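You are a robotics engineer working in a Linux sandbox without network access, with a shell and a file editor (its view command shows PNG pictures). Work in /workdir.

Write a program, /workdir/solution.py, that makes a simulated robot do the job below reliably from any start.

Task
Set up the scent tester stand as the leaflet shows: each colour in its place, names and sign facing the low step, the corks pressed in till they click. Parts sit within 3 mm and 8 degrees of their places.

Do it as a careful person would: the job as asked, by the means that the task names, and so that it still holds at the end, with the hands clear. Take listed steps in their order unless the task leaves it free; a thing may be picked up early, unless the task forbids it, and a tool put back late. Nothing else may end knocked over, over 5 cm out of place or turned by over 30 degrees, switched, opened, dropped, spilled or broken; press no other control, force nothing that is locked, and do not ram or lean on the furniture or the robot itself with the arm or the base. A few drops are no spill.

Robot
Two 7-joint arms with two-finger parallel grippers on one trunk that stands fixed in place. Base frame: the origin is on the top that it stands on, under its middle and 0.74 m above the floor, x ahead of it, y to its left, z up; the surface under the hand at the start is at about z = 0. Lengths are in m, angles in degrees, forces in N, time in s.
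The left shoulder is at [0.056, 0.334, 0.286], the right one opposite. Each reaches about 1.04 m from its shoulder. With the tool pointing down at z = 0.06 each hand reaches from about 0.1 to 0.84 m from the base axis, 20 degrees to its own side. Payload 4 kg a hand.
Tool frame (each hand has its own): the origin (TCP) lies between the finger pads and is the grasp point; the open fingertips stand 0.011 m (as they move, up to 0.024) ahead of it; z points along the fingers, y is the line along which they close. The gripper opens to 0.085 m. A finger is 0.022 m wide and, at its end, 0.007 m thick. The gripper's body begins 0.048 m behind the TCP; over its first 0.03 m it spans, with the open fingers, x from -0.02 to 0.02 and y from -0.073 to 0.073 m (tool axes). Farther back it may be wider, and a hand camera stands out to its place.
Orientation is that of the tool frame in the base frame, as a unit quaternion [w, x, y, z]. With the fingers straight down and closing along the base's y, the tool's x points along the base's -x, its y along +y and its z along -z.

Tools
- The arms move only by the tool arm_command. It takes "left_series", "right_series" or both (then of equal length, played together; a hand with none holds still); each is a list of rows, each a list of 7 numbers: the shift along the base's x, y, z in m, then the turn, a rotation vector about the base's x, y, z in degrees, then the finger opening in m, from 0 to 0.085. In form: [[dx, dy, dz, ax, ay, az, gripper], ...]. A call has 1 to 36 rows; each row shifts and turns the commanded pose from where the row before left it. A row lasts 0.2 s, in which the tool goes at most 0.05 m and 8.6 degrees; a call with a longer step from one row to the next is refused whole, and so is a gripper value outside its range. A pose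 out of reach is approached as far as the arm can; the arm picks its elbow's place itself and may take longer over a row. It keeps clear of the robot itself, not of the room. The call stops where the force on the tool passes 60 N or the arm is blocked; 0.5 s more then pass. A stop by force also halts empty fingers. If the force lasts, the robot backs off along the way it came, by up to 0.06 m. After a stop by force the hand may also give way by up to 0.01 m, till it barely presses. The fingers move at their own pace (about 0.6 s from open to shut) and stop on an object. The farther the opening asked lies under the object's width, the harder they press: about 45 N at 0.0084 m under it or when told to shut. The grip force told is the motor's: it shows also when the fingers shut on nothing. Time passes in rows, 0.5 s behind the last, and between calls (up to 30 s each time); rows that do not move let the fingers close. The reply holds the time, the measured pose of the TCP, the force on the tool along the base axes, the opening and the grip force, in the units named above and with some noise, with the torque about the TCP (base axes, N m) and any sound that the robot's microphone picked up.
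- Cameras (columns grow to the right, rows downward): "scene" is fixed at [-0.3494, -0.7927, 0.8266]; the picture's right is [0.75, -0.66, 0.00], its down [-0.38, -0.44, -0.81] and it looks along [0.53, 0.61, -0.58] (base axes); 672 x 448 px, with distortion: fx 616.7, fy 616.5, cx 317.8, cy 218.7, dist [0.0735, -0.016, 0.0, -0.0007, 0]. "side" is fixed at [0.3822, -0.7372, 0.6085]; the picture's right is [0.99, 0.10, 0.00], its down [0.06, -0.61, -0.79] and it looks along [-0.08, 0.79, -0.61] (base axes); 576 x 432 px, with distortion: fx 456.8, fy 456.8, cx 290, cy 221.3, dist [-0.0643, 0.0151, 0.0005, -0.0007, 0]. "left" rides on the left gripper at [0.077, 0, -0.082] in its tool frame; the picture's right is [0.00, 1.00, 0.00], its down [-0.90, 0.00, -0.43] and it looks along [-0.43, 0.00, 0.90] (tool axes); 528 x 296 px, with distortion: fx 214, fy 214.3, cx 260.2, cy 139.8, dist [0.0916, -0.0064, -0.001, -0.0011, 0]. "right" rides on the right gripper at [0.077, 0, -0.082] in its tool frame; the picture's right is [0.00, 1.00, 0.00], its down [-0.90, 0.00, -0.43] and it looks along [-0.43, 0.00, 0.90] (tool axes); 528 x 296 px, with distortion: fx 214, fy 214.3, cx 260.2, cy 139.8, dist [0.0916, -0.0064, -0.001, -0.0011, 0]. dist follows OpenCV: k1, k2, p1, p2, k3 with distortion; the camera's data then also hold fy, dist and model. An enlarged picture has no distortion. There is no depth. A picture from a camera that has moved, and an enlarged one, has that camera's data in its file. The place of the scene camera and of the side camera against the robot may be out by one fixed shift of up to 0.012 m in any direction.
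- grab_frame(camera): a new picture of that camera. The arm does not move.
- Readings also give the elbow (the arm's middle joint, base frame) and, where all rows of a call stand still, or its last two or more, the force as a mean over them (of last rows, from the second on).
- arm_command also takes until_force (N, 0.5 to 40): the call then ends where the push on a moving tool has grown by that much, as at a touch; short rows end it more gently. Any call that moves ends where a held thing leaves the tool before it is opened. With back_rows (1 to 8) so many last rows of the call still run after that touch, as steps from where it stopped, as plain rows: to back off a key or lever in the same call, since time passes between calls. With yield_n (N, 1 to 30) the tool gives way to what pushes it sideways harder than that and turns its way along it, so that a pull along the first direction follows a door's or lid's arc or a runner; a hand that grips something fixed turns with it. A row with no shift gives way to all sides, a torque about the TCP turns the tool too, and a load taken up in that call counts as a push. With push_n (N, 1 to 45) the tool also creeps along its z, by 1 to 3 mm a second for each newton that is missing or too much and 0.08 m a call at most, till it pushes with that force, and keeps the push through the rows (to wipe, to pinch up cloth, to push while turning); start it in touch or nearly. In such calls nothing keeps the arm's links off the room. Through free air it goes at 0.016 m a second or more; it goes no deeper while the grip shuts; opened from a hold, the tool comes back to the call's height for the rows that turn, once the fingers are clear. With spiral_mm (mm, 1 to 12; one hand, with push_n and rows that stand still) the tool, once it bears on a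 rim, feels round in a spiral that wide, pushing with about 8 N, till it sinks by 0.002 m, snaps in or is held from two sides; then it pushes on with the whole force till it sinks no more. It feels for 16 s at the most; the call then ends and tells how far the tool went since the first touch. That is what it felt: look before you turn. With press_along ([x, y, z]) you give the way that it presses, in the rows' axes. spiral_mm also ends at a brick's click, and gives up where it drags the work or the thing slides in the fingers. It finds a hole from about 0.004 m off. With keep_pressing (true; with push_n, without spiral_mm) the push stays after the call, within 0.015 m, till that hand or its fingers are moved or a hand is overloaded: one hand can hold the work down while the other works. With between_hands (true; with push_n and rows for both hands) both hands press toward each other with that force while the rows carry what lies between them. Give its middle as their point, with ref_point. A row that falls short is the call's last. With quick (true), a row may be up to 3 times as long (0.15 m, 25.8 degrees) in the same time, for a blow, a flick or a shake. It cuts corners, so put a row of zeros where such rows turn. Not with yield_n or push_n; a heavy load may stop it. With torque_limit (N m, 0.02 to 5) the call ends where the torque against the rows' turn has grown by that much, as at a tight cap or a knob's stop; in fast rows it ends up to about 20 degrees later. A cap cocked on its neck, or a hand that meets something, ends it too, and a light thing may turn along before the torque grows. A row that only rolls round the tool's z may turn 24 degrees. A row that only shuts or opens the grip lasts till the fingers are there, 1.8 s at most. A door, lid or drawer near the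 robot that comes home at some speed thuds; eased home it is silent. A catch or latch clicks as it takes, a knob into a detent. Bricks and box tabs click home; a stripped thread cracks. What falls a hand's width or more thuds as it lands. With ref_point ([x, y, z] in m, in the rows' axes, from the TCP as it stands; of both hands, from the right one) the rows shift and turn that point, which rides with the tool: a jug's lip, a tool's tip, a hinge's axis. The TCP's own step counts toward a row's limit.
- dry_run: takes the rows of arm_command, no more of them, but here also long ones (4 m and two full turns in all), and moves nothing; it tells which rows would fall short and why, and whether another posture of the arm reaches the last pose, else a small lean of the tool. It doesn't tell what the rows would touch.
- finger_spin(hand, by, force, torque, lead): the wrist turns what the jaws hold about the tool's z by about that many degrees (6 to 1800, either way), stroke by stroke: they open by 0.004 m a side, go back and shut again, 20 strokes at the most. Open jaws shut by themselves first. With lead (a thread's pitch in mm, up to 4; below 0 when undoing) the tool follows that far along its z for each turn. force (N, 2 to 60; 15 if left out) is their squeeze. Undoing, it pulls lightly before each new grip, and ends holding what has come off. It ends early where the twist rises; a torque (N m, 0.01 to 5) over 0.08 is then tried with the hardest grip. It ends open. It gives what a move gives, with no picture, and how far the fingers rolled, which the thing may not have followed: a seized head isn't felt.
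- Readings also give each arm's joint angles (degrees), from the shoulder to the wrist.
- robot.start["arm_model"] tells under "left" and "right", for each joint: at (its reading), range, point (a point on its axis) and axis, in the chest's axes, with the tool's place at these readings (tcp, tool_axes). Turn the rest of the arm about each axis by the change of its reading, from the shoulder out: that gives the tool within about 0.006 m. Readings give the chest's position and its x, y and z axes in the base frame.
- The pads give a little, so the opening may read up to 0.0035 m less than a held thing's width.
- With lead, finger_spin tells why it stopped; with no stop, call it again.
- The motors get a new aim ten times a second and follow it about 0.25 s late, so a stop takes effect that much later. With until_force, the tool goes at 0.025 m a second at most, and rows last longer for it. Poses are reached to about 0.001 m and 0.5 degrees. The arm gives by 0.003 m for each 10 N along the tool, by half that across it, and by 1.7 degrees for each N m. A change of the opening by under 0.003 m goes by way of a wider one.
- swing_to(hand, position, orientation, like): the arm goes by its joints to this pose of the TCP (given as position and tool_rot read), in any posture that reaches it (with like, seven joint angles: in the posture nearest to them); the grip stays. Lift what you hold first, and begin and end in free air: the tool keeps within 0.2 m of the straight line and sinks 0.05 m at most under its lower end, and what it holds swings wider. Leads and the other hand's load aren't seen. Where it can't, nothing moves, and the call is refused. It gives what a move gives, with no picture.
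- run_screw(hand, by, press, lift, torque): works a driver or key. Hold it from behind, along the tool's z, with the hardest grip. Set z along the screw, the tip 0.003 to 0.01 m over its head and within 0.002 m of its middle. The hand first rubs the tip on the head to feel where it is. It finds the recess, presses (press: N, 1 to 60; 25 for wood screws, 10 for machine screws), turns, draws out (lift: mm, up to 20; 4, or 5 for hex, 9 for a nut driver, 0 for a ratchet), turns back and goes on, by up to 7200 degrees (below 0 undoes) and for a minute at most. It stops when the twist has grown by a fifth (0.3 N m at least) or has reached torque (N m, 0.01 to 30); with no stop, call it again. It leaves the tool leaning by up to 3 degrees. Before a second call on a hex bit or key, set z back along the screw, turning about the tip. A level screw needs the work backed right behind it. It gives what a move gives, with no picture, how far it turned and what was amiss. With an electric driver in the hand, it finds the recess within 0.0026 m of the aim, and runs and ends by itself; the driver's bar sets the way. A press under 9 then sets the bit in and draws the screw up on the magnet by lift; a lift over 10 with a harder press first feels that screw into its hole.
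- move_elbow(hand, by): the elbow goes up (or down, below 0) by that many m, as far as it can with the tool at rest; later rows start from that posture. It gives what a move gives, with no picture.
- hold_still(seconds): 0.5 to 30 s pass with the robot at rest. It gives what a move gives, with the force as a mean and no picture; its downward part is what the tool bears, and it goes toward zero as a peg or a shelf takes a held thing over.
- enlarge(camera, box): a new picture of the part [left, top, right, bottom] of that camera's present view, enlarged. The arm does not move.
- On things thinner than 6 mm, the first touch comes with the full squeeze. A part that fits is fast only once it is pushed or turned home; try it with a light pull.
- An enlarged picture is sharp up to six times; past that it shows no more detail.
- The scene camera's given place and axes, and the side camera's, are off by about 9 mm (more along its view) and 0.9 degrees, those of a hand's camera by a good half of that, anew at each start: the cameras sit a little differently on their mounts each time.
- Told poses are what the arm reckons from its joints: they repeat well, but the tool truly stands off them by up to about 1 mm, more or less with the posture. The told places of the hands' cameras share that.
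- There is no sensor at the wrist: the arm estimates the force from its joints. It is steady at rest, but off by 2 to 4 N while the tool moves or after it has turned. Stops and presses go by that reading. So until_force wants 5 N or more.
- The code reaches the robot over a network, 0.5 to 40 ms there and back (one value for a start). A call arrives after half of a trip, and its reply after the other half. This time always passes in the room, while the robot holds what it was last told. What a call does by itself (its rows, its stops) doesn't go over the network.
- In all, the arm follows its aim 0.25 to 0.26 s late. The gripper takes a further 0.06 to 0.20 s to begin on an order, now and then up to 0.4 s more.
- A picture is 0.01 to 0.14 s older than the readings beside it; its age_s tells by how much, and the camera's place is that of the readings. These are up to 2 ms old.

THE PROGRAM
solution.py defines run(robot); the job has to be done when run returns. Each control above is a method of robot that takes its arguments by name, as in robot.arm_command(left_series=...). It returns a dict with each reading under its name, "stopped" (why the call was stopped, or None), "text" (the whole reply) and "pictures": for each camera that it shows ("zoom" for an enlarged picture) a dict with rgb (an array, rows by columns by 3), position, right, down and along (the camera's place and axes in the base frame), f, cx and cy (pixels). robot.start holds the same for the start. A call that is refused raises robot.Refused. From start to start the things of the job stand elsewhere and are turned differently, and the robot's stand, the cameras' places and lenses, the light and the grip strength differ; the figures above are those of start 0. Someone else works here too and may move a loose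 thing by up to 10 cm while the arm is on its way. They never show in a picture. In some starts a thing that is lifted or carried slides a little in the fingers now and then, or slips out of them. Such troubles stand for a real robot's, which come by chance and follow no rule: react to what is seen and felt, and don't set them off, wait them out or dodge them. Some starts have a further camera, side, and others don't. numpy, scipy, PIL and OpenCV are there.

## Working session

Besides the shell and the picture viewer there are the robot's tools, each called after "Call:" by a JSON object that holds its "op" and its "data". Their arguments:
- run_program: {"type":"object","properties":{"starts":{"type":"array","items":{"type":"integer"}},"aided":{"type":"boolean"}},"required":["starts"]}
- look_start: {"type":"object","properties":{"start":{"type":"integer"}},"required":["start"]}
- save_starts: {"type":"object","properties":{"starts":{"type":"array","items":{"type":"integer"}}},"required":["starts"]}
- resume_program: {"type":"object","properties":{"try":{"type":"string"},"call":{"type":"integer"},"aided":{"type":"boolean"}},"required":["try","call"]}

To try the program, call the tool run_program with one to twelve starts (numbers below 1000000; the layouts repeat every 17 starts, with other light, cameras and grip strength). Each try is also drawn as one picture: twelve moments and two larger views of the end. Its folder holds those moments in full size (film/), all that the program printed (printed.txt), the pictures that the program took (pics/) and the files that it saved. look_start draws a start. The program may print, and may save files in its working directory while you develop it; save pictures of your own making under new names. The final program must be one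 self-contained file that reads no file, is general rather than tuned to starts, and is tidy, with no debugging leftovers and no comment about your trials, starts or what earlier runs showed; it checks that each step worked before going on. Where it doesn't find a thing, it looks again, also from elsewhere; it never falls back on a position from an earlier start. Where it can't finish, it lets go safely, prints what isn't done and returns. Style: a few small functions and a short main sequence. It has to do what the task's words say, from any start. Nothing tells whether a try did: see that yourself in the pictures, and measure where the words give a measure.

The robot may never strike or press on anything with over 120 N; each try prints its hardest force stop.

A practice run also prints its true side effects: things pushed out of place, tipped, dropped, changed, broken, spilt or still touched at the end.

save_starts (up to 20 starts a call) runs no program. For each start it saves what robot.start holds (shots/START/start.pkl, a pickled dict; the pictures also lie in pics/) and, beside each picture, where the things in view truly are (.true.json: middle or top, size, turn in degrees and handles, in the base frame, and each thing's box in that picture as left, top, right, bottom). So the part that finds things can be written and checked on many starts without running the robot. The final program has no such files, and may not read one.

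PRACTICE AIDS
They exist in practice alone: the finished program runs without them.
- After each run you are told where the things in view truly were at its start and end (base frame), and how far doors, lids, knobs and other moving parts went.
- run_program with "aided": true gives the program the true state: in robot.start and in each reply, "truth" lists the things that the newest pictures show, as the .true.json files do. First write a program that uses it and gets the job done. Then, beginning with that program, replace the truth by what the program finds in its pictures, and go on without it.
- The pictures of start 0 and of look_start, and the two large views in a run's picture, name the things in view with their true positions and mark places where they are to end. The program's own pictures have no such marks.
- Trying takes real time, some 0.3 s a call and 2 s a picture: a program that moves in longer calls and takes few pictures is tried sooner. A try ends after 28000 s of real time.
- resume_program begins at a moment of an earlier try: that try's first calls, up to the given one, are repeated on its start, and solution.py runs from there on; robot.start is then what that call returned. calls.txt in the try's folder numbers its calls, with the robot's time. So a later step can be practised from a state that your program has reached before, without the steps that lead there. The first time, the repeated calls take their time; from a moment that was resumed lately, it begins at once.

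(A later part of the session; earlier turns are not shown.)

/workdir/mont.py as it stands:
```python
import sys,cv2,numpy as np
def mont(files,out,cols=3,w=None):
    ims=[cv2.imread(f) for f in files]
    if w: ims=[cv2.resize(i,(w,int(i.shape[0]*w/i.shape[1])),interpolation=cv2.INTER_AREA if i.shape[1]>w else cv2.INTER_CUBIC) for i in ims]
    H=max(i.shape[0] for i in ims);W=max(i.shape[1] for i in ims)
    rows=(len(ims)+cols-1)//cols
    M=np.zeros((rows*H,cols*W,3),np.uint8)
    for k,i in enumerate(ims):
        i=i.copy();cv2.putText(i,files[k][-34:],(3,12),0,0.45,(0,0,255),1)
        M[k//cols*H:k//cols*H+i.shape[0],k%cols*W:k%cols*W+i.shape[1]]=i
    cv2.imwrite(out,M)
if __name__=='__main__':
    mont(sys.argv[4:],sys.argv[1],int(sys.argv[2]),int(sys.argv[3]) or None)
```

View /tmp/a.png

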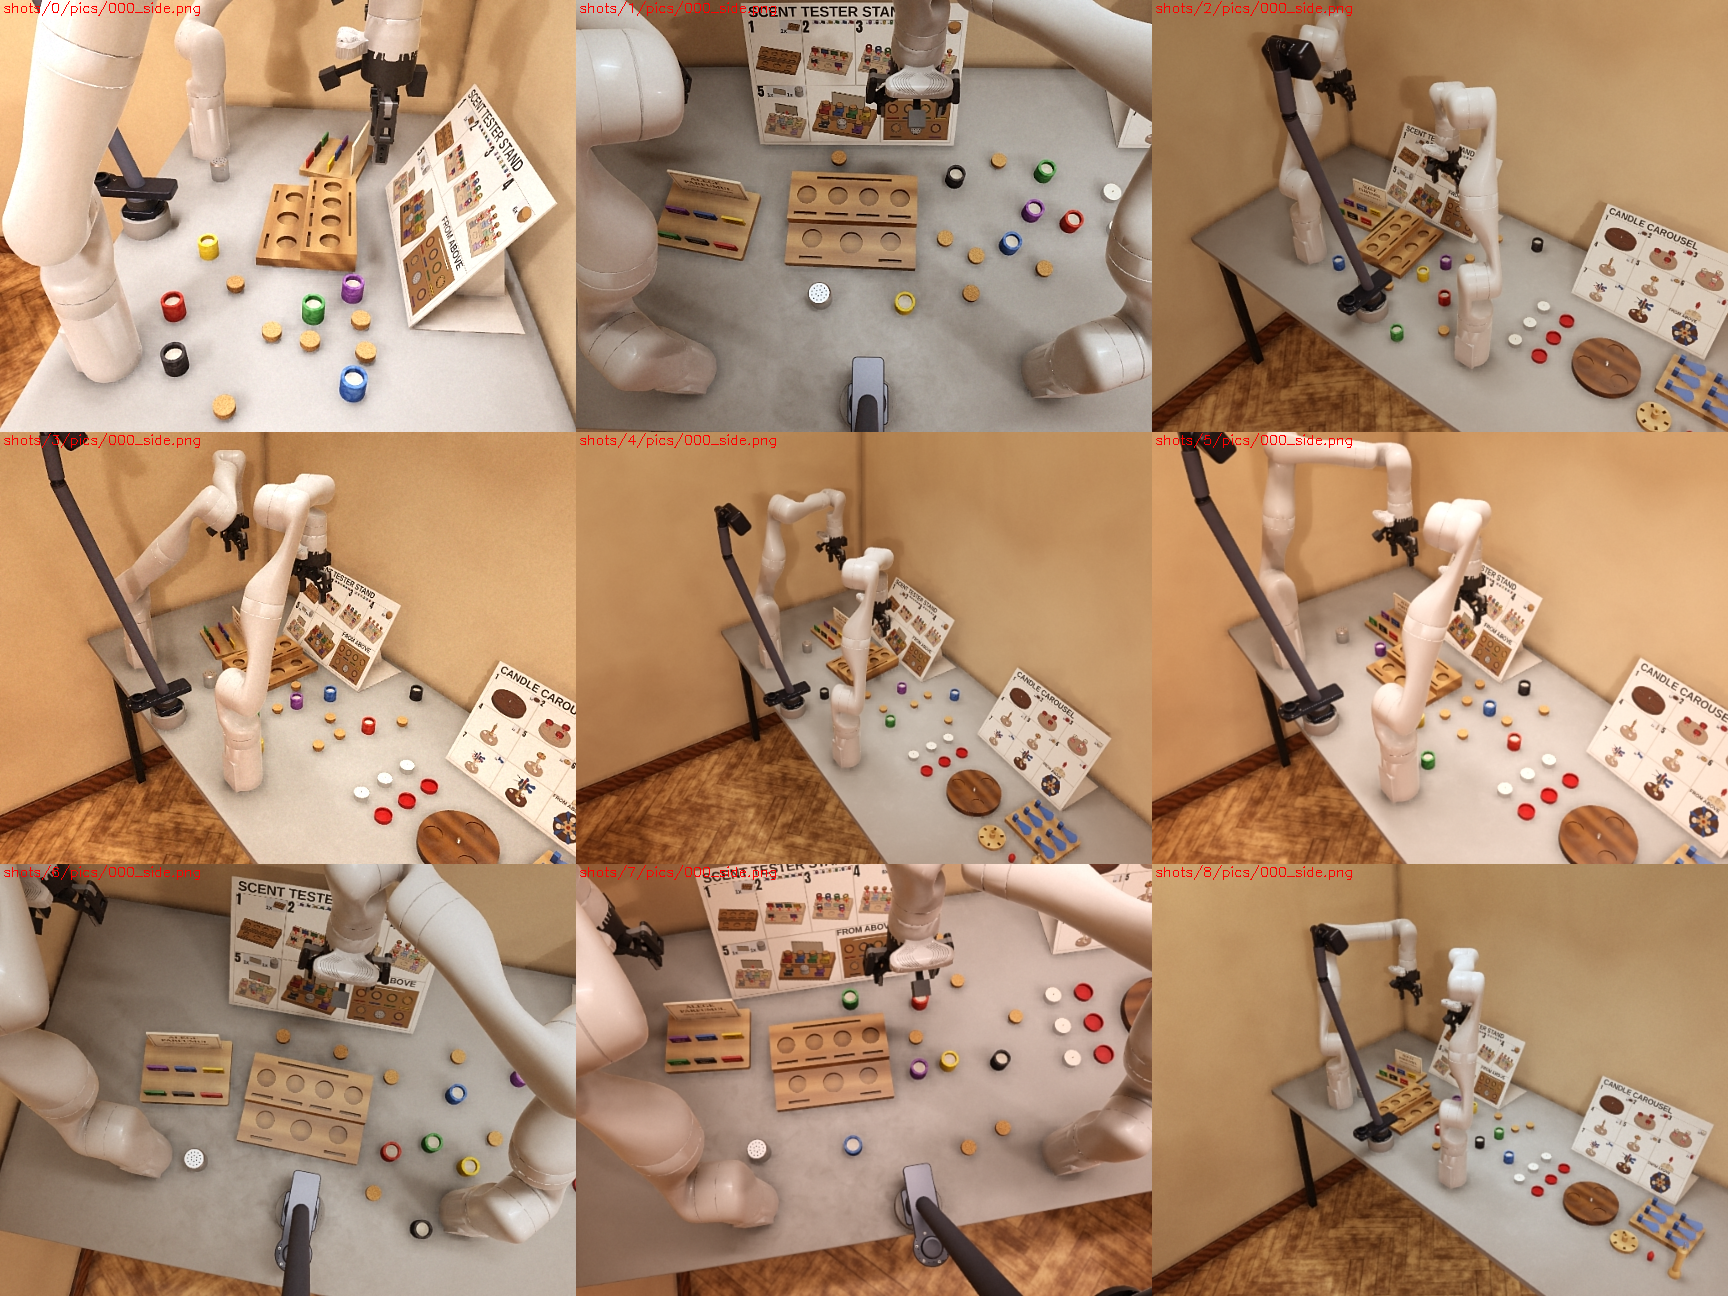

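View /tmp/b.png

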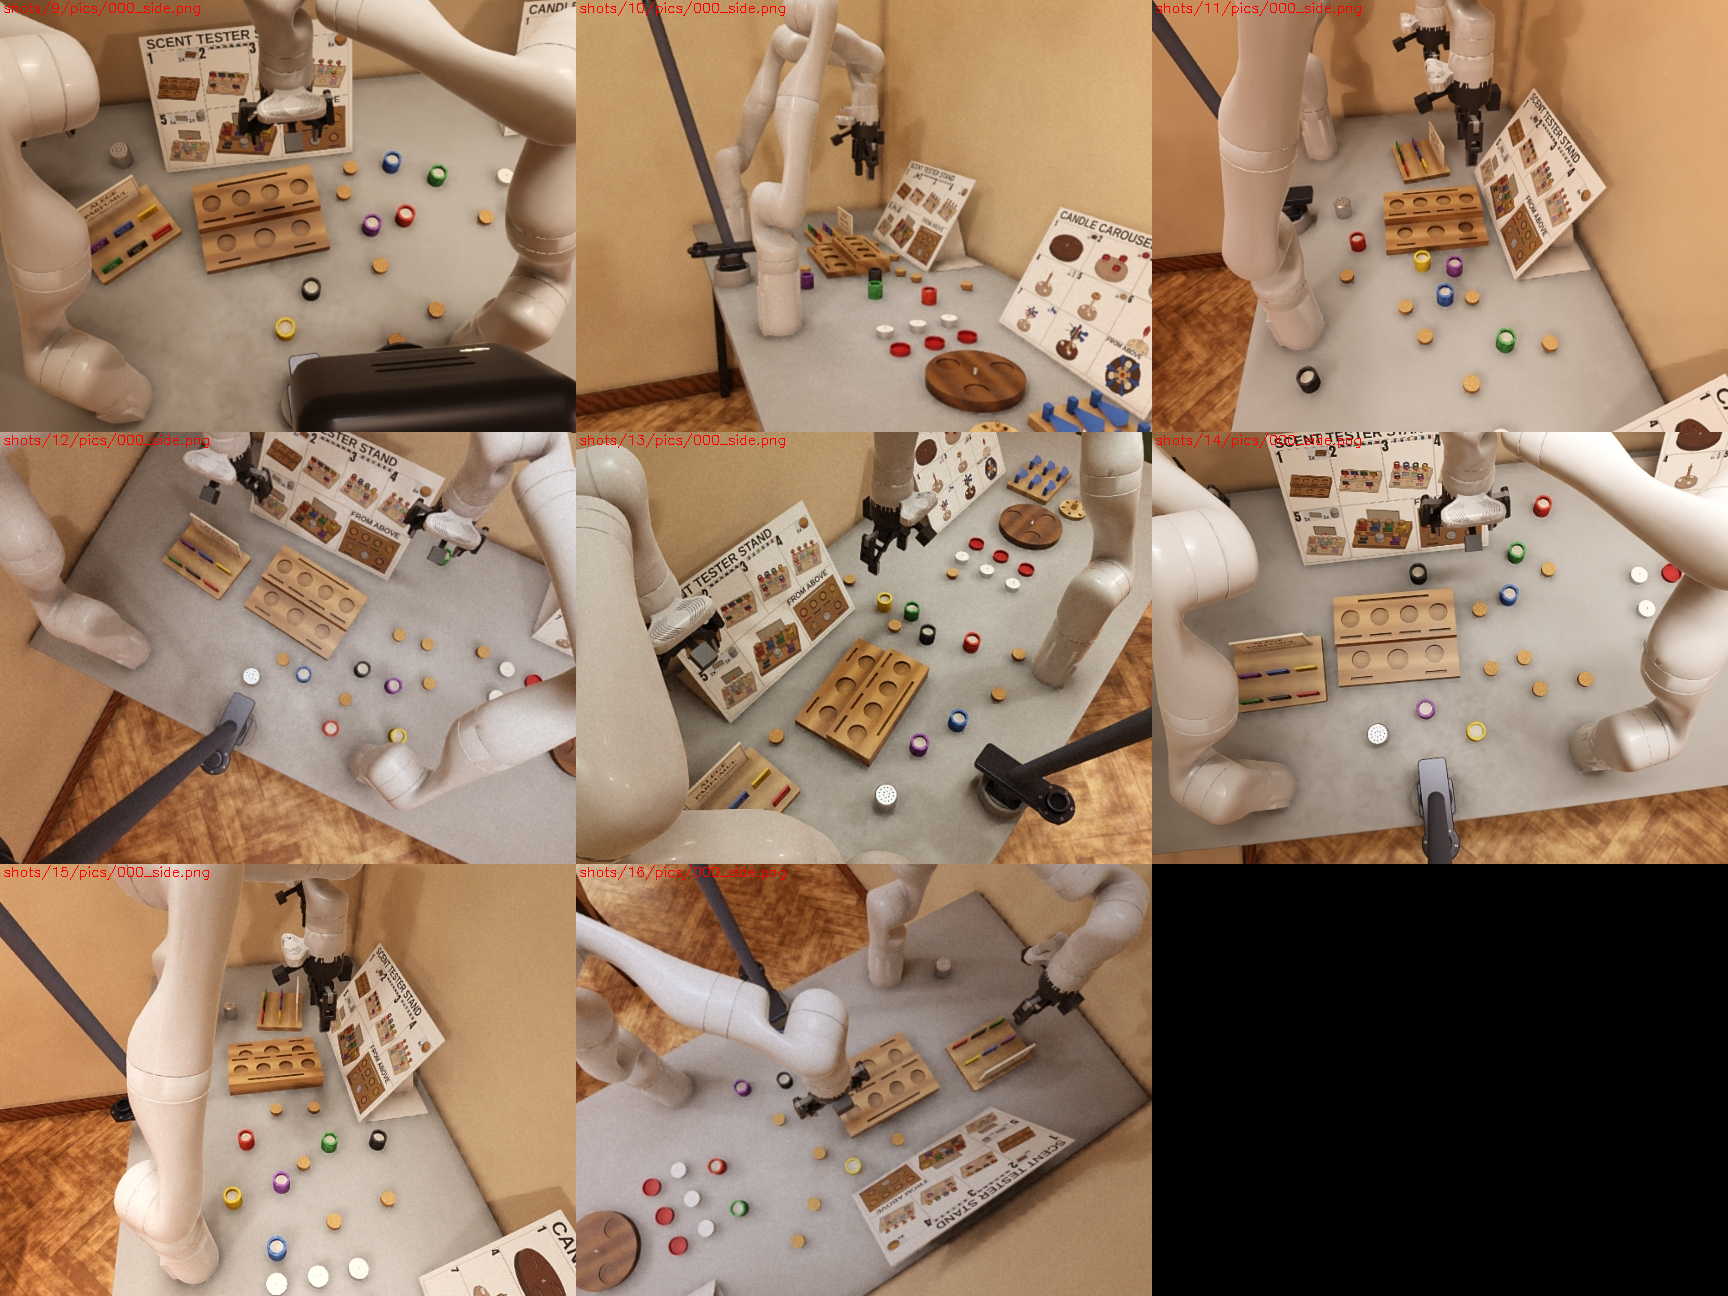

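```bash
cd /workdir; cat > tr.py <<'E'
import json,glob,pickle,sys
def truth(s):
    T={}
    for f in glob.glob(f'shots/{s}/pics/*.true.json'):
        for t in json.load(open(f))['things']:
            T[(t['name'],tuple(t.get('centre',t.get('top',[]))))]=t
    return sorted(T.values(),key=lambda t:t['name'])
if __name__=='__main__':
  for s in map(int,sys.argv[1:]):
    st=pickle.load(open(f'shots/{s}/start.pkl','rb'))
    print('==',s,st['left_position'],st['right_position'],st['left_tool_rot'],st['right_tool_rot'],st['chest position'],list(st['pictures']))
    for t in truth(s):
        if 'plaque' in t['name'] and 'red' not in t['name'] and s>1: continue
        print('  ',t['name'],t.get('centre'),t['size'] if s<2 or 'block' in t['name'] else '',t['yaw'],{k:v for k,v in t.items() if k not in('name','centre','size','yaw','box','tilt','foot_top_z')} or '')
E
python3 tr.py {0..16}
```

```text
== 0 [0.4516, 0.3027, 0.3014] [0.4521, -0.0838, 0.2666] [0.001, 0.0, 1.0, 0.0] [0.0, 0.0, 1.0, 0.0] [-0.0002, -0.0001, 0.2856] ['scene', 'right', 'left', 'side']
   black name plaque [0.343, 0.324, 0.023] [0.044, 0.005, 0.034] -106.0 
   black scent tester [0.166, -0.335, 0.019] [0.038, 0.038, 0.038] -105.0 
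   blue name plaque [0.396, 0.309, 0.023] [0.044, 0.005, 0.034] -106.0 
   blue scent tester [0.433, -0.348, 0.019] [0.038, 0.038, 0.038] 1.0 
   green name plaque [0.36, 0.382, 0.023] [0.044, 0.005, 0.034] -106.0 
   green scent tester [0.367, -0.213, 0.019] [0.038, 0.038, 0.038] 103.0 
   purple name plaque [0.413, 0.367, 0.023] [0.044, 0.005, 0.034] -106.0 
   purple scent tester [0.432, -0.159, 0.019] [0.038, 0.038, 0.038] -146.0 
   red name plaque [0.327, 0.266, 0.023] [0.044, 0.005, 0.034] -106.0 
   red scent tester [0.132, -0.232, 0.019] [0.038, 0.038, 0.038] 7.0 
   steel shaker [0.112, 0.205, 0.024] [0.044, 0.044, 0.048] -23.0 
   stepped tester block [0.344, 0.03, 0.023] [0.256, 0.188, 0.046] -90.0 
   tester cork [0.224, -0.162, 0.01] [0.032, 0.032, 0.019] -127.0 
   tester sign [0.449, 0.294, 0.051] [0.15, 0.005, 0.09] -106.0 
   yellow name plaque [0.38, 0.251, 0.023] [0.044, 0.005, 0.034] -106.0 
   yellow scent tester [0.153, -0.075, 0.019] [0.038, 0.038, 0.038] -146.0 
== 1 [0.481, 0.3675, 0.2581] [0.4548, -0.0675, 0.2657] [0.0, 0.0, 1.0, 0.0] [0.0, 0.0, 1.0, 0.0] [-0.0, -0.0001, 0.2858] ['scene', 'right', 'left', 'side']
   black name plaque [0.304, 0.343, 0.023] [0.044, 0.005, 0.034] -100.0 
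   black scent tester [0.452, -0.177, 0.019] [0.038, 0.038, 0.038] -121.0 
   blue name plaque [0.358, 0.333, 0.023] [0.044, 0.005, 0.034] -100.0 
   blue scent tester [0.306, -0.28, 0.019] [0.038, 0.038, 0.038] 68.0 
   green name plaque [0.315, 0.402, 0.023] [0.044, 0.005, 0.034] -100.0 
   green scent tester [0.467, -0.367, 0.019] [0.038, 0.038, 0.038] 113.0 
   purple name plaque [0.369, 0.392, 0.023] [0.044, 0.005, 0.034] -100.0 
   purple scent tester [0.376, -0.332, 0.019] [0.038, 0.038, 0.038] -118.0 
   red name plaque [0.293, 0.284, 0.023] [0.044, 0.005, 0.034] -100.0 
   red scent tester [0.354, -0.409, 0.019] [0.038, 0.038, 0.038] -171.0 
   steel shaker [0.197, 0.093, 0.024] [0.044, 0.044, 0.048] -14.0 
   stepped tester block [0.352, 0.035, 0.023] [0.256, 0.188, 0.046] -92.0 
   tester cork [0.257, -0.344, 0.01] [0.032, 0.032, 0.019] 61.0 
   tester sign [0.412, 0.323, 0.051] [0.15, 0.005, 0.09] -100.0 
   yellow name plaque [0.348, 0.274, 0.023] [0.044, 0.005, 0.034] -100.0 
   yellow scent tester [0.184, -0.068, 0.019] [0.038, 0.038, 0.038] 125.0 
== 2 [0.4636, 0.5684, 0.317] [0.3762, 0.0079, 0.2519] [0.001, 0.0, 1.0, -0.001] [0.0, -0.001, 1.0, 0.0] [0.0001, 0.0001, 0.2859] ['scene', 'right', 'left', 'side']
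   black scent tester [0.549, -0.249, 0.019]  66.0 
   blue scent tester [0.071, 0.215, 0.019]  -9.0 
   green scent tester [-0.027, -0.126, 0.019]  54.0 
   purple scent tester [0.289, -0.058, 0.019]  142.0 
   red name plaque [0.275, 0.288, 0.023]  -83.0 
   red scent tester [0.163, -0.15, 0.019]  4.0 
   steel shaker [0.06, 0.085, 0.024]  -175.0 
   stepped tester block [0.271, 0.124, 0.023] [0.256, 0.188, 0.046] 5.0 
   tester cork [0.1, 0.023, 0.01]  -96.0 
   tester sign [0.376, 0.362, 0.051]  -83.0 
   yellow scent tester [0.201, -0.034, 0.019]  0.0 
== 3 [0.4365, 0.3235, 0.3018] [0.4502, -0.0962, 0.3195] [0.0, 0.0, 1.0, 0.0] [0.001, 0.002, 1.0, 0.001] [0.0001, 0.0002, 0.2859] ['scene', 'right', 'left', 'side']
   black scent tester [0.665, -0.354, 0.019]  20.0 
   blue scent tester [0.447, -0.201, 0.019]  -86.0 
   green scent tester [0.194, -0.158, 0.019]  60.0 
   purple scent tester [0.342, -0.17, 0.019]  -164.0 
   red name plaque [0.286, 0.218, 0.023]  -100.0 
   red scent tester [0.443, -0.38, 0.019]  -104.0 
   steel shaker [0.181, 0.076, 0.024]  98.0 
   stepped tester block [0.38, 0.032, 0.023] [0.256, 0.188, 0.046] 0.0 
   tester cork [0.39, -0.1, 0.01]  -104.0 
   tester sign [0.405, 0.257, 0.051]  -100.0 
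   yellow scent tester [0.139, -0.263, 0.019]  -97.0 
== 4 [0.4594, 0.4495, 0.323] [0.375, -0.0322, 0.2786] [0.0, 0.0, 1.0, 0.0] [0.0, 0.0, 1.0, 0.0] [-0.0, 0.0002, 0.2857] ['scene', 'right', 'left', 'side']
   black scent tester [0.145, 0.006, 0.019]  16.0 
   blue scent tester [0.592, -0.282, 0.019]  87.0 
   green scent tester [0.285, -0.269, 0.019]  56.0 
   purple scent tester [0.433, -0.133, 0.019]  -110.0 
   red name plaque [0.342, 0.302, 0.023]  -85.0 
   red scent tester [0.212, -0.065, 0.019]  -123.0 
   steel shaker [0.229, 0.323, 0.024]  -165.0 
   stepped tester block [0.382, 0.095, 0.023] [0.256, 0.188, 0.046] -174.0 
   tester cork [0.483, -0.378, 0.01]  -13.0 
   tester sign [0.446, 0.372, 0.051]  -85.0 
   yellow scent tester [0.1, -0.19, 0.019]  97.0 
== 5 [0.4221, 0.1827, 0.33] [0.4457, -0.1095, 0.2645] [0.0, 0.0, 1.0, 0.0] [-0.001, 0.0, 1.0, 0.001] [0.0002, -0.0001, 0.286] ['scene', 'right', 'left', 'side']
   black scent tester [0.569, -0.254, 0.019]  108.0 
   blue scent tester [0.424, -0.258, 0.019]  89.0 
   green scent tester [0.159, -0.311, 0.019]  -119.0 
   purple scent tester [0.317, 0.181, 0.019]  118.0 
   red name plaque [0.387, 0.206, 0.023]  -86.0 
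   red scent tester [0.389, -0.402, 0.019]  9.0 
   steel shaker [0.252, 0.324, 0.024]  3.0 
   stepped tester block [0.331, 0.006, 0.023] [0.256, 0.188, 0.046] -87.0 
   tester cork [0.395, -0.188, 0.01]  -95.0 
   tester sign [0.492, 0.275, 0.051]  -86.0 
   yellow scent tester [0.226, -0.168, 0.019]  161.0 
== 6 [0.3974, 0.4715, 0.3463] [0.3763, 0.0053, 0.3158] [0.001, 0.0, 1.0, 0.0] [0.0, 0.001, 1.0, 0.0] [0.0001, 0.0001, 0.2856] ['scene', 'right', 'left', 'side']
   black scent tester [0.01, -0.248, 0.019]  69.0 
   blue scent tester [0.304, -0.288, 0.019]  10.0 
   green scent tester [0.189, -0.249, 0.019]  -74.0 
   purple scent tester [0.37, -0.428, 0.019]  15.0 
   red name plaque [0.204, 0.227, 0.023]  -82.0 
   red scent tester [0.155, -0.165, 0.019]  169.0 
   steel shaker [0.064, 0.229, 0.024]  67.0 
   stepped tester block [0.213, 0.026, 0.023] [0.256, 0.188, 0.046] -91.0 
   tester cork [0.367, 0.103, 0.01]  -77.0 
   tester sign [0.304, 0.302, 0.051]  -82.0 
   yellow scent tester [0.153, -0.33, 0.019]  -90.0 
== 7 [0.4474, 0.439, 0.3303] [0.3758, -0.0221, 0.2916] [0.0, 0.001, 1.0, 0.0] [0.0, 0.0, 1.0, 0.0] [-0.0, 0.0002, 0.2858] ['scene', 'right', 'left', 'side']
   black scent tester [0.281, -0.24, 0.019]  63.0 
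   blue scent tester [0.145, 0.113, 0.019]  -56.0 
   green scent tester [0.483, 0.068, 0.019]  50.0 
   purple scent tester [0.29, -0.056, 0.019]  92.0 
   red name plaque [0.377, 0.348, 0.023]  -96.0 
   red scent tester [0.456, -0.091, 0.019]  -83.0 
   steel shaker [0.164, 0.309, 0.024]  -118.0 
   stepped tester block [0.336, 0.133, 0.023] [0.256, 0.188, 0.046] -92.0 
   tester cork [0.102, -0.128, 0.01]  -149.0 
   tester sign [0.492, 0.397, 0.051]  -96.0 
   yellow scent tester [0.297, -0.126, 0.019]  117.0 
== 8 [0.4468, 0.3096, 0.3563] [0.3686, -0.0759, 0.3571] [0.002, 0.0, 1.0, -0.001] [0.0, 0.0, 1.0, -0.001] [0.0001, -0.0001, 0.2859] ['scene', 'right', 'left', 'side']
   black scent tester [0.257, -0.278, 0.019]  16.0 
   blue scent tester [0.268, -0.411, 0.019]  -152.0 
   green scent tester [0.35, -0.295, 0.019]  89.0 
   purple scent tester [0.392, -0.029, 0.019]  1.0 
   red name plaque [0.328, 0.233, 0.023]  -80.0 
   red scent tester [0.205, -0.113, 0.019]  -47.0 
   steel shaker [0.156, 0.312, 0.024]  -127.0 
   stepped tester block [0.213, 0.078, 0.023] [0.256, 0.188, 0.046] 1.0 
   tester cork [0.394, 0.158, 0.01]  -139.0 
   tester sign [0.426, 0.31, 0.051]  -80.0 
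   yellow scent tester [0.402, -0.108, 0.019]  16.0 
== 9 [0.4823, 0.4082, 0.2631] [0.3762, -0.0102, 0.3222] [0.0, 0.0, 1.0, 0.0] [0.0, 0.0, 1.0, 0.0] [-0.0, 0.0001, 0.2859] ['scene', 'right', 'left', 'side']
   black scent tester [0.218, -0.038, 0.019]  -71.0 
   blue scent tester [0.487, -0.259, 0.019]  96.0 
   green scent tester [0.441, -0.351, 0.019]  -159.0 
   purple scent tester [0.341, -0.184, 0.019]  -155.0 
   red name plaque [0.378, 0.25, 0.023]  -59.0 
   red scent tester [0.353, -0.258, 0.019]  38.0 
   steel shaker [0.581, 0.336, 0.024]  165.0 
   stepped tester block [0.386, 0.046, 0.023] [0.256, 0.188, 0.046] -85.0 
   tester cork [0.33, -0.432, 0.01]  62.0 
   tester sign [0.442, 0.358, 0.051]  -59.0 
   yellow scent tester [0.144, 0.023, 0.019]  -72.0 
== 10 [0.5191, 0.3324, 0.2942] [0.374, -0.0434, 0.2877] [0.0, 0.0, 1.0, 0.0] [0.002, 0.001, 1.0, 0.001] [-0.0, -0.0001, 0.2858] ['scene', 'right', 'left', 'side']
   black scent tester [0.369, -0.139, 0.019]  178.0 
   blue scent tester [0.169, 0.098, 0.019]  -108.0 
   green scent tester [0.328, -0.241, 0.019]  37.0 
   purple scent tester [0.182, -0.112, 0.019]  84.0 
   red name plaque [0.327, 0.248, 0.023]  -91.0 
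   red scent tester [0.439, -0.325, 0.019]  72.0 
   steel shaker [0.223, 0.276, 0.024]  -126.0 
   stepped tester block [0.351, 0.049, 0.023] [0.256, 0.188, 0.046] -93.0 
   tester cork [0.457, -0.118, 0.01]  170.0 
   tester sign [0.438, 0.307, 0.051]  -91.0 
   yellow scent tester [0.117, -0.005, 0.019]  -104.0 
== 11 [0.4079, 0.2127, 0.2795] [0.4292, -0.1653, 0.3162] [0.0, 0.0, 1.0, 0.0] [0.0, 0.001, 1.0, 0.0] [0.0, 0.0001, 0.2857] ['scene', 'right', 'left', 'side']
   black scent tester [0.085, -0.45, 0.019]  -69.0 
   blue scent tester [0.37, -0.294, 0.019]  -61.0 
   green scent tester [0.475, -0.421, 0.019]  -85.0 
   purple scent tester [0.403, -0.218, 0.019]  -24.0 
   red name plaque [0.321, 0.161, 0.023]  -81.0 
   red scent tester [0.177, -0.106, 0.019]  -179.0 
   steel shaker [0.137, 0.021, 0.024]  83.0 
   stepped tester block [0.375, -0.054, 0.023] [0.256, 0.188, 0.046] -1.0 
   tester cork [0.315, -0.386, 0.01]  -118.0 
   tester sign [0.42, 0.237, 0.051]  -81.0 
   yellow scent tester [0.33, -0.192, 0.019]  -172.0 
== 12 [0.4262, 0.1718, 0.3038] [0.4952, -0.2234, 0.2991] [-0.001, 0.0, 1.0, 0.0] [0.0, 0.0, 1.0, 0.001] [0.0001, 0.0001, 0.2857] ['scene', 'right', 'left', 'side']
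   black scent tester [0.261, -0.221, 0.019]  -66.0 
   blue scent tester [0.187, -0.095, 0.019]  -116.0 
   green scent tester [0.632, -0.295, 0.019]  72.0 
   purple scent tester [0.257, -0.307, 0.019]  -155.0 
   red name plaque [0.292, 0.219, 0.023]  -100.0 
   red scent tester [0.096, -0.21, 0.019]  30.0 
   steel shaker [0.126, 0.017, 0.024]  48.0 
   stepped tester block [0.358, -0.019, 0.023] [0.256, 0.188, 0.046] -98.0 
   tester cork [0.201, -0.031, 0.01]  160.0 
   tester sign [0.41, 0.259, 0.051]  -100.0 
   yellow scent tester [0.148, -0.364, 0.019]  -67.0 
== 13 [0.4683, 0.2761, 0.3387] [0.4296, -0.1646, 0.2593] [0.001, -0.001, 1.0, -0.001] [0.0, 0.001, 1.0, 0.0] [0.0001, -0.0001, 0.2857] ['scene', 'right', 'left', 'side']
   black scent tester [0.339, -0.219, 0.019]  -16.0 
   blue scent tester [0.155, -0.071, 0.019]  33.0 
   green scent tester [0.411, -0.253, 0.019]  -72.0 
   purple scent tester [0.187, 0.027, 0.019]  152.0 
   red name plaque [0.329, 0.284, 0.023]  -89.0 
   red scent tester [0.243, -0.266, 0.019]  65.0 
   steel shaker [0.171, 0.159, 0.024]  115.0 
   stepped tester block [0.35, 0.01, 0.023] [0.256, 0.188, 0.046] 97.0 
   tester cork [0.139, -0.313, 0.01]  -19.0 
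   tester sign [0.439, 0.345, 0.051]  -89.0 
   yellow scent tester [0.482, -0.233, 0.019]  60.0 
== 14 [0.5281, 0.3698, 0.2547] [0.4484, -0.1007, 0.2829] [0.0, 0.0, 1.0, 0.0] [0.0, 0.0, 1.0, 0.0] [0.0002, -0.0001, 0.286] ['scene', 'right', 'left', 'side']
   black scent tester [0.478, -0.014, 0.019]  131.0 
   blue scent tester [0.405, -0.206, 0.019]  85.0 
   green scent tester [0.503, -0.238, 0.019]  26.0 
   purple scent tester [0.178, 0.002, 0.019]  47.0 
   red name plaque [0.236, 0.242, 0.023]  -89.0 
   red scent tester [0.612, -0.316, 0.019]  -9.0 
   steel shaker [0.136, 0.103, 0.024]  117.0 
   stepped tester block [0.337, 0.047, 0.023] [0.256, 0.188, 0.046] -92.0 
   tester cork [0.249, -0.146, 0.01]  -121.0 
   tester sign [0.345, 0.304, 0.051]  -89.0 
   yellow scent tester [0.12, -0.096, 0.019]  -167.0 
== 15 [0.4402, 0.4464, 0.2724] [0.3752, 0.0292, 0.2958] [0.0, 0.0, 1.0, 0.0] [0.0, 0.0, 1.0, 0.0] [-0.0, -0.0, 0.2856] ['scene', 'right', 'left', 'side']
   black scent tester [0.501, -0.131, 0.019]  56.0 
   blue scent tester [0.222, -0.341, 0.019]  173.0 
   green scent tester [0.383, -0.117, 0.019]  -17.0 
   purple scent tester [0.253, -0.201, 0.019]  -169.0 
   red name plaque [0.283, 0.376, 0.023]  -102.0 
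   red scent tester [0.187, -0.076, 0.019]  128.0 
   steel shaker [0.183, 0.433, 0.024]  -8.0 
   stepped tester block [0.289, 0.174, 0.023] [0.256, 0.188, 0.046] 178.0 
   tester cork [0.273, 0.008, 0.01]  10.0 
   tester sign [0.403, 0.412, 0.051]  -102.0 
   yellow scent tester [0.144, -0.221, 0.019]  -24.0 
== 16 [0.4257, 0.4707, 0.2507] [0.3758, 0.0035, 0.2767] [0.001, 0.0, 1.0, 0.0] [0.0, -0.001, 1.0, 0.0] [-0.0002, 0.0001, 0.2857] ['scene', 'right', 'left', 'side']
   black scent tester [0.197, -0.067, 0.019]  79.0 
   blue scent tester [0.089, -0.021, 0.019]  127.0 
   green scent tester [0.423, -0.315, 0.019]  50.0 
   purple scent tester [0.157, -0.171, 0.019]  -140.0 
   red name plaque [0.354, 0.379, 0.023]  -92.0 
   red scent tester [0.305, -0.316, 0.019]  -77.0 
   steel shaker [0.139, 0.47, 0.024]  -139.0 
   stepped tester block [0.328, 0.135, 0.023] [0.256, 0.188, 0.046] -92.0 
   tester cork [0.561, -0.23, 0.01]  -96.0 
   tester sign [0.465, 0.435, 0.051]  -92.0 
   yellow scent tester [0.479, -0.028, 0.019]  68.0 
```

Call:
{"op": "look_start", "data": {"start": 1}}

```text
time: 0.0
left_position: [0.481, 0.3675, 0.2581]
left_tool_rot: [0.0, 0.0, 1.0, 0.0]
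left_contact_force: [0.0, 0.0, 0.0]
left_ft_torque: [0.0, 0.0, 0.0]
left_width: 0.0853
left_grasp_force: 0.2
left_joint angles: [38.7, 27.7, 65.9, 95.4, -26.1, 74.2, -147.8]
left_elbow: [0.2221, 0.2119, 0.656]
right_position: [0.4548, -0.0675, 0.2657]
right_tool_rot: [0.0, 0.0, 1.0, 0.0]
right_contact_force: [0.0, 0.0, 0.0]
right_ft_torque: [0.0, 0.0, 0.0]
right_width: 0.0853
right_grasp_force: 0.0
right_joint angles: [16.6, 27.0, -26.6, 82.1, 12.2, 73.8, 136.0]
right_elbow: [0.242, -0.2822, 0.6619]
chest position: [-0.0, -0.0001, 0.2858]
chest axes: [[1.0, -0.0002, 0.0], [0.0002, 1.0, 0.0], [0.0, 0.0, 1.0]]
pictures: runs/002_start1/pics/000_scene.png, runs/002_start1/pics/000_right.png, runs/002_start1/pics/000_left.png, runs/002_start1/pics/000_side.png
```

View /workdir/runs/002_start1/pics/000_side.png

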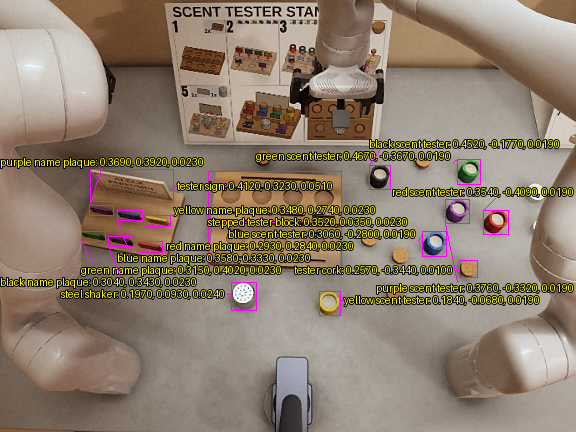

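```bash
cd /workdir; python3 mont.py /tmp/a.png 3 0 shots/{0..16}/pics/000_right.png; python3 mont.py /tmp/c.png 3 0 shots/{0..8}/pics/000_scene.png
```

```text
(no output)
```

View /tmp/a.png

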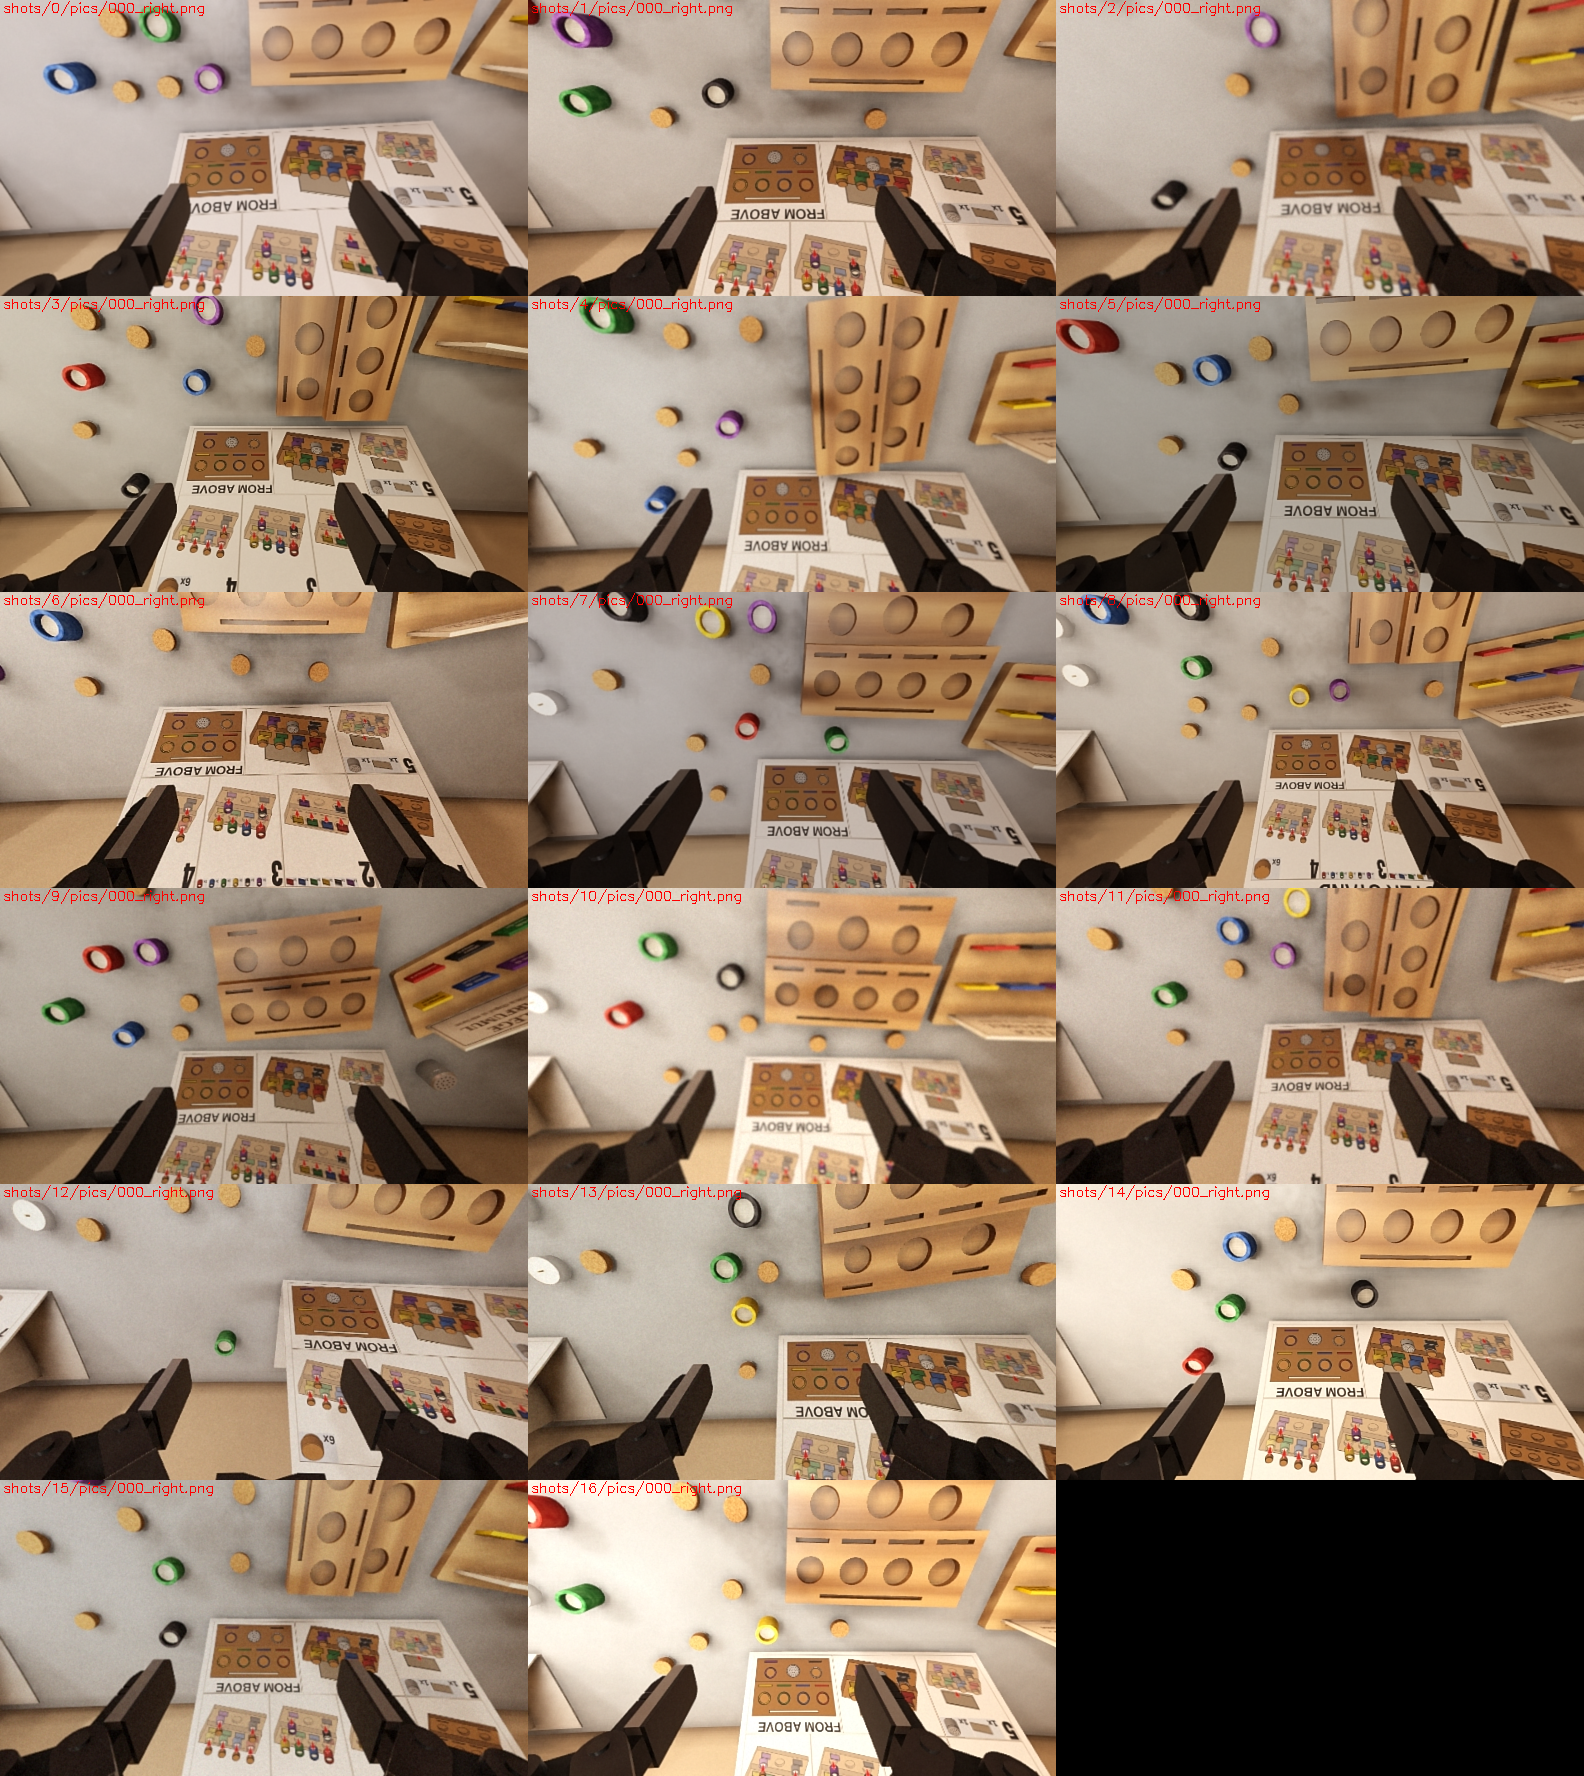

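```bash
cd /workdir; cat > solution.py <<'E'
import numpy as np, time, pickle
def show(r):
    print({k:v for k,v in r.items() if k not in('pictures','text')}); print(r['text'])
    for k,p in r.get('pictures',{}).items(): print(k,{a:(b if a!='rgb' else b.shape) for a,b in p.items()})
def run(robot):
    print([a for a in dir(robot) if not a.startswith('_')])
    r=robot.arm_command(right_series=[[-0.02,-0.04,0.01,0,0,0,0.085]]*6)
    show(r)
    r=robot.enlarge(camera='side',box=[160,0,400,150]); show(r)
    r=robot.enlarge(camera='side',box=[170,15,280,85])
    r=robot.enlarge(camera='side',box=[275,15,390,85])
    r=robot.enlarge(camera='side',box=[170,80,280,150])
    r=robot.enlarge(camera='side',box=[275,80,390,150])
    r=robot.enlarge(camera='side',box=[200,160,350,280])
    r=robot.enlarge(camera='side',box=[70,160,200,270])
    r=robot.enlarge(camera='side',box=[350,150,520,290])
    r=robot.enlarge(camera='right',box=[200,50,400,200]); show(r)
    r=robot.grab_frame(camera='right'); show(r)
    r=robot.dry_run(right_series=[[-0.2,0,-0.2,0,0,90,0.085],[0,0,0,0,0,90,0.085],[0,0,0,0,0,90,0.085]]); show(r)
    r=robot.hold_still(seconds=0.5); show(r)
E
```

```text
(no output)
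```

Call:
{"op": "run_program", "data": {"starts": [1], "aided": true}}

```text
start 1: the program ran to its end; ended at 4 s after 13 calls; force stops 0; side effects: none; picture: runs/003_start1/film.png
truly, at the start (base frame, m): stepped tester block middle [0.352, 0.035, 0.023], turned -92.0 degrees; red scent tester middle [0.354, -0.409, 0.019], turned -171.0 degrees; red name plaque middle [0.293, 0.284, 0.023], turned -100.0 degrees; blue scent tester middle [0.306, -0.28, 0.019], turned 68.0 degrees; blue name plaque middle [0.358, 0.333, 0.023], turned -100.0 degrees; green scent tester middle [0.467, -0.367, 0.019], turned 113.0 degrees; green name plaque middle [0.315, 0.402, 0.023], turned -100.0 degrees; yellow scent tester middle [0.184, -0.068, 0.019], turned 125.0 degrees; yellow name plaque middle [0.348, 0.274, 0.023], turned -100.0 degrees; black scent tester middle [0.452, -0.177, 0.019], turned -121.0 degrees; black name plaque middle [0.304, 0.343, 0.023], turned -100.0 degrees; purple scent tester middle [0.376, -0.332, 0.019], turned -118.0 degrees; purple name plaque middle [0.369, 0.392, 0.023], turned -100.0 degrees; tester sign middle [0.412, 0.323, 0.051], turned -100.0 degrees; steel shaker middle [0.197, 0.093, 0.024], turned -14.0 degrees; tester cork middle [0.257, -0.344, 0.01], turned 61.0 degrees
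truly, at the end (base frame, m): stepped tester block middle [0.352, 0.035, 0.023], turned -92.0 degrees; red scent tester middle [0.354, -0.409, 0.019], turned -171.0 degrees; red name plaque middle [0.293, 0.284, 0.023], turned -100.0 degrees; blue scent tester middle [0.306, -0.28, 0.019], turned 68.0 degrees; blue name plaque middle [0.358, 0.333, 0.023], turned -100.0 degrees; green scent tester middle [0.467, -0.367, 0.019], turned 113.0 degrees; green name plaque middle [0.315, 0.402, 0.023], turned -100.0 degrees; yellow scent tester middle [0.184, -0.068, 0.019], turned 125.0 degrees; yellow name plaque middle [0.348, 0.274, 0.023], turned -100.0 degrees; black scent tester middle [0.452, -0.177, 0.019], turned -121.0 degrees; black name plaque middle [0.304, 0.343, 0.023], turned -100.0 degrees; purple scent tester middle [0.376, -0.332, 0.019], turned -118.0 degrees; purple name plaque middle [0.369, 0.392, 0.023], turned -100.0 degrees; tester sign middle [0.412, 0.323, 0.051], turned -100.0 degrees; steel shaker middle [0.197, 0.093, 0.024], turned -14.0 degrees; tester cork middle [0.257, -0.344, 0.01], turned 61.0 degrees
: [0.044, 0.005, 0.034], 'yaw': -100.0, 'tilt': 0, 'foot_top_z': [0.006, 0.04]}, {'name': 'green scent tester', 'centre': [0.467, -0.367, 0.019], 'size': [0.038, 0.038, 0.038], 'yaw': 113.0, 'tilt': 0, 'foot_top_z': [0.0, 0.038]}, {'name': 'green name plaque', 'centre': [0.315, 0.402, 0.023], 'size': [0.044, 0.005, 0.034], 'yaw': -100.0, 'tilt': 0, 'foot_top_z': [0.006, 0.04]}, {'name': 'yellow scent tester', 'centre': [0.184, -0.068, 0.019], 'size': [0.038, 0.038, 0.038], 'yaw': 125.0, 'tilt': 0, 'foot_top_z': [0.0, 0.038]}, {'name': 'yellow name plaque', 'centre': [0.348, 0.274, 0.023], 'size': [0.044, 0.005, 0.034], 'yaw': -100.0, 'tilt':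 0, 'foot_top_z': [0.006, 0.04]}, {'name': 'black scent tester', 'centre': [0.452, -0.177, 0.019], 'size': [0.038, 0.038, 0.038], 'yaw': -121.0, 'tilt': 0, 'foot_top_z': [0.0, 0.038]}, {'name': 'black name plaque', 'centre': [0.304, 0.343, 0.023], 'size': [0.044, 0.005, 0.034], 'yaw': -100.0, 'tilt': 0, 'foot_top_z': [0.006, 0.04]}, {'name': 'purple scent tester', 'centre': [0.376, -0.332, 0.019], 'size': [0.038, 0.038, 0.038], 'yaw': -118.0, 'tilt': 0, 'foot_top_z': [0.0, 0.038]}, {'name': 'purple name plaque', 'centre': [0.369, 0.392, 0.023], 'size': [0.044, 0.005, 0.034], 'yaw': -100.0, 'tilt': 0, 'foot_top_z': [0.006, 0.04]}, {'name': 'tester sign', 'centre': [0.412, 0.323, 0.051], 'size': [0.15, 0.005, 0.09], 'yaw': -100.0, 'tilt': 0, 'foot_top_z': [0.006, 0.096]}, {'name': 'steel shaker', 'centre': [0.197, 0.093, 0.024], 'size': [0.044, 0.044, 0.048], 'yaw': -14.0, 'tilt': 0, 'foot_top_z': [0.0, 0.048]}, {'name': 'tester cork', 'centre': [0.257, -0.344, 0.01], 'size': [0.032, 0.032, 0.019], 'yaw': 61.0, 'tilt': 0, 'foot_top_z': [0.0, 0.019]}]}
time: 4.2
left_position: [0.4809, 0.3675, 0.2581]
left_tool_rot: [0.0, 0.0, 1.0, 0.0]
left_contact_force: [-0.9, 1.0, -0.6]
left_mean force: [-0.69, 1.05, -0.54]
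left_ft_torque: [-0.13, -0.13, -0.08]
left_width: 0.0853
left_grasp_force: 0.0
left_joint angles: [38.7, 27.7, 65.9, 95.4, -26.1, 74.2, -147.8]
left_elbow: [0.2221, 0.2119, 0.656]
right_position: [0.3351, -0.3069, 0.3258]
right_tool_rot: [0.0, 0.0, 1.0, 0.0]
right_contact_force: [-1.0, -0.1, -0.2]
right_mean force: [-0.88, -0.11, -0.21]
right_ft_torque: [-0.01, 0.04, 0.05]
right_width: 0.0853
right_grasp_force: 0.0
right_joint angles: [8.8, -4.2, 3.9, 107.1, 0.3, 77.1, 175.1]
right_elbow: [0.031, -0.3399, 0.7051]
chest position: [-0.0, -0.0001, 0.2858]
chest axes: [[1.0, 0.0, 0.0], [0.0, 1.0, 0.0], [0.0, 0.0, 1.0]]
```

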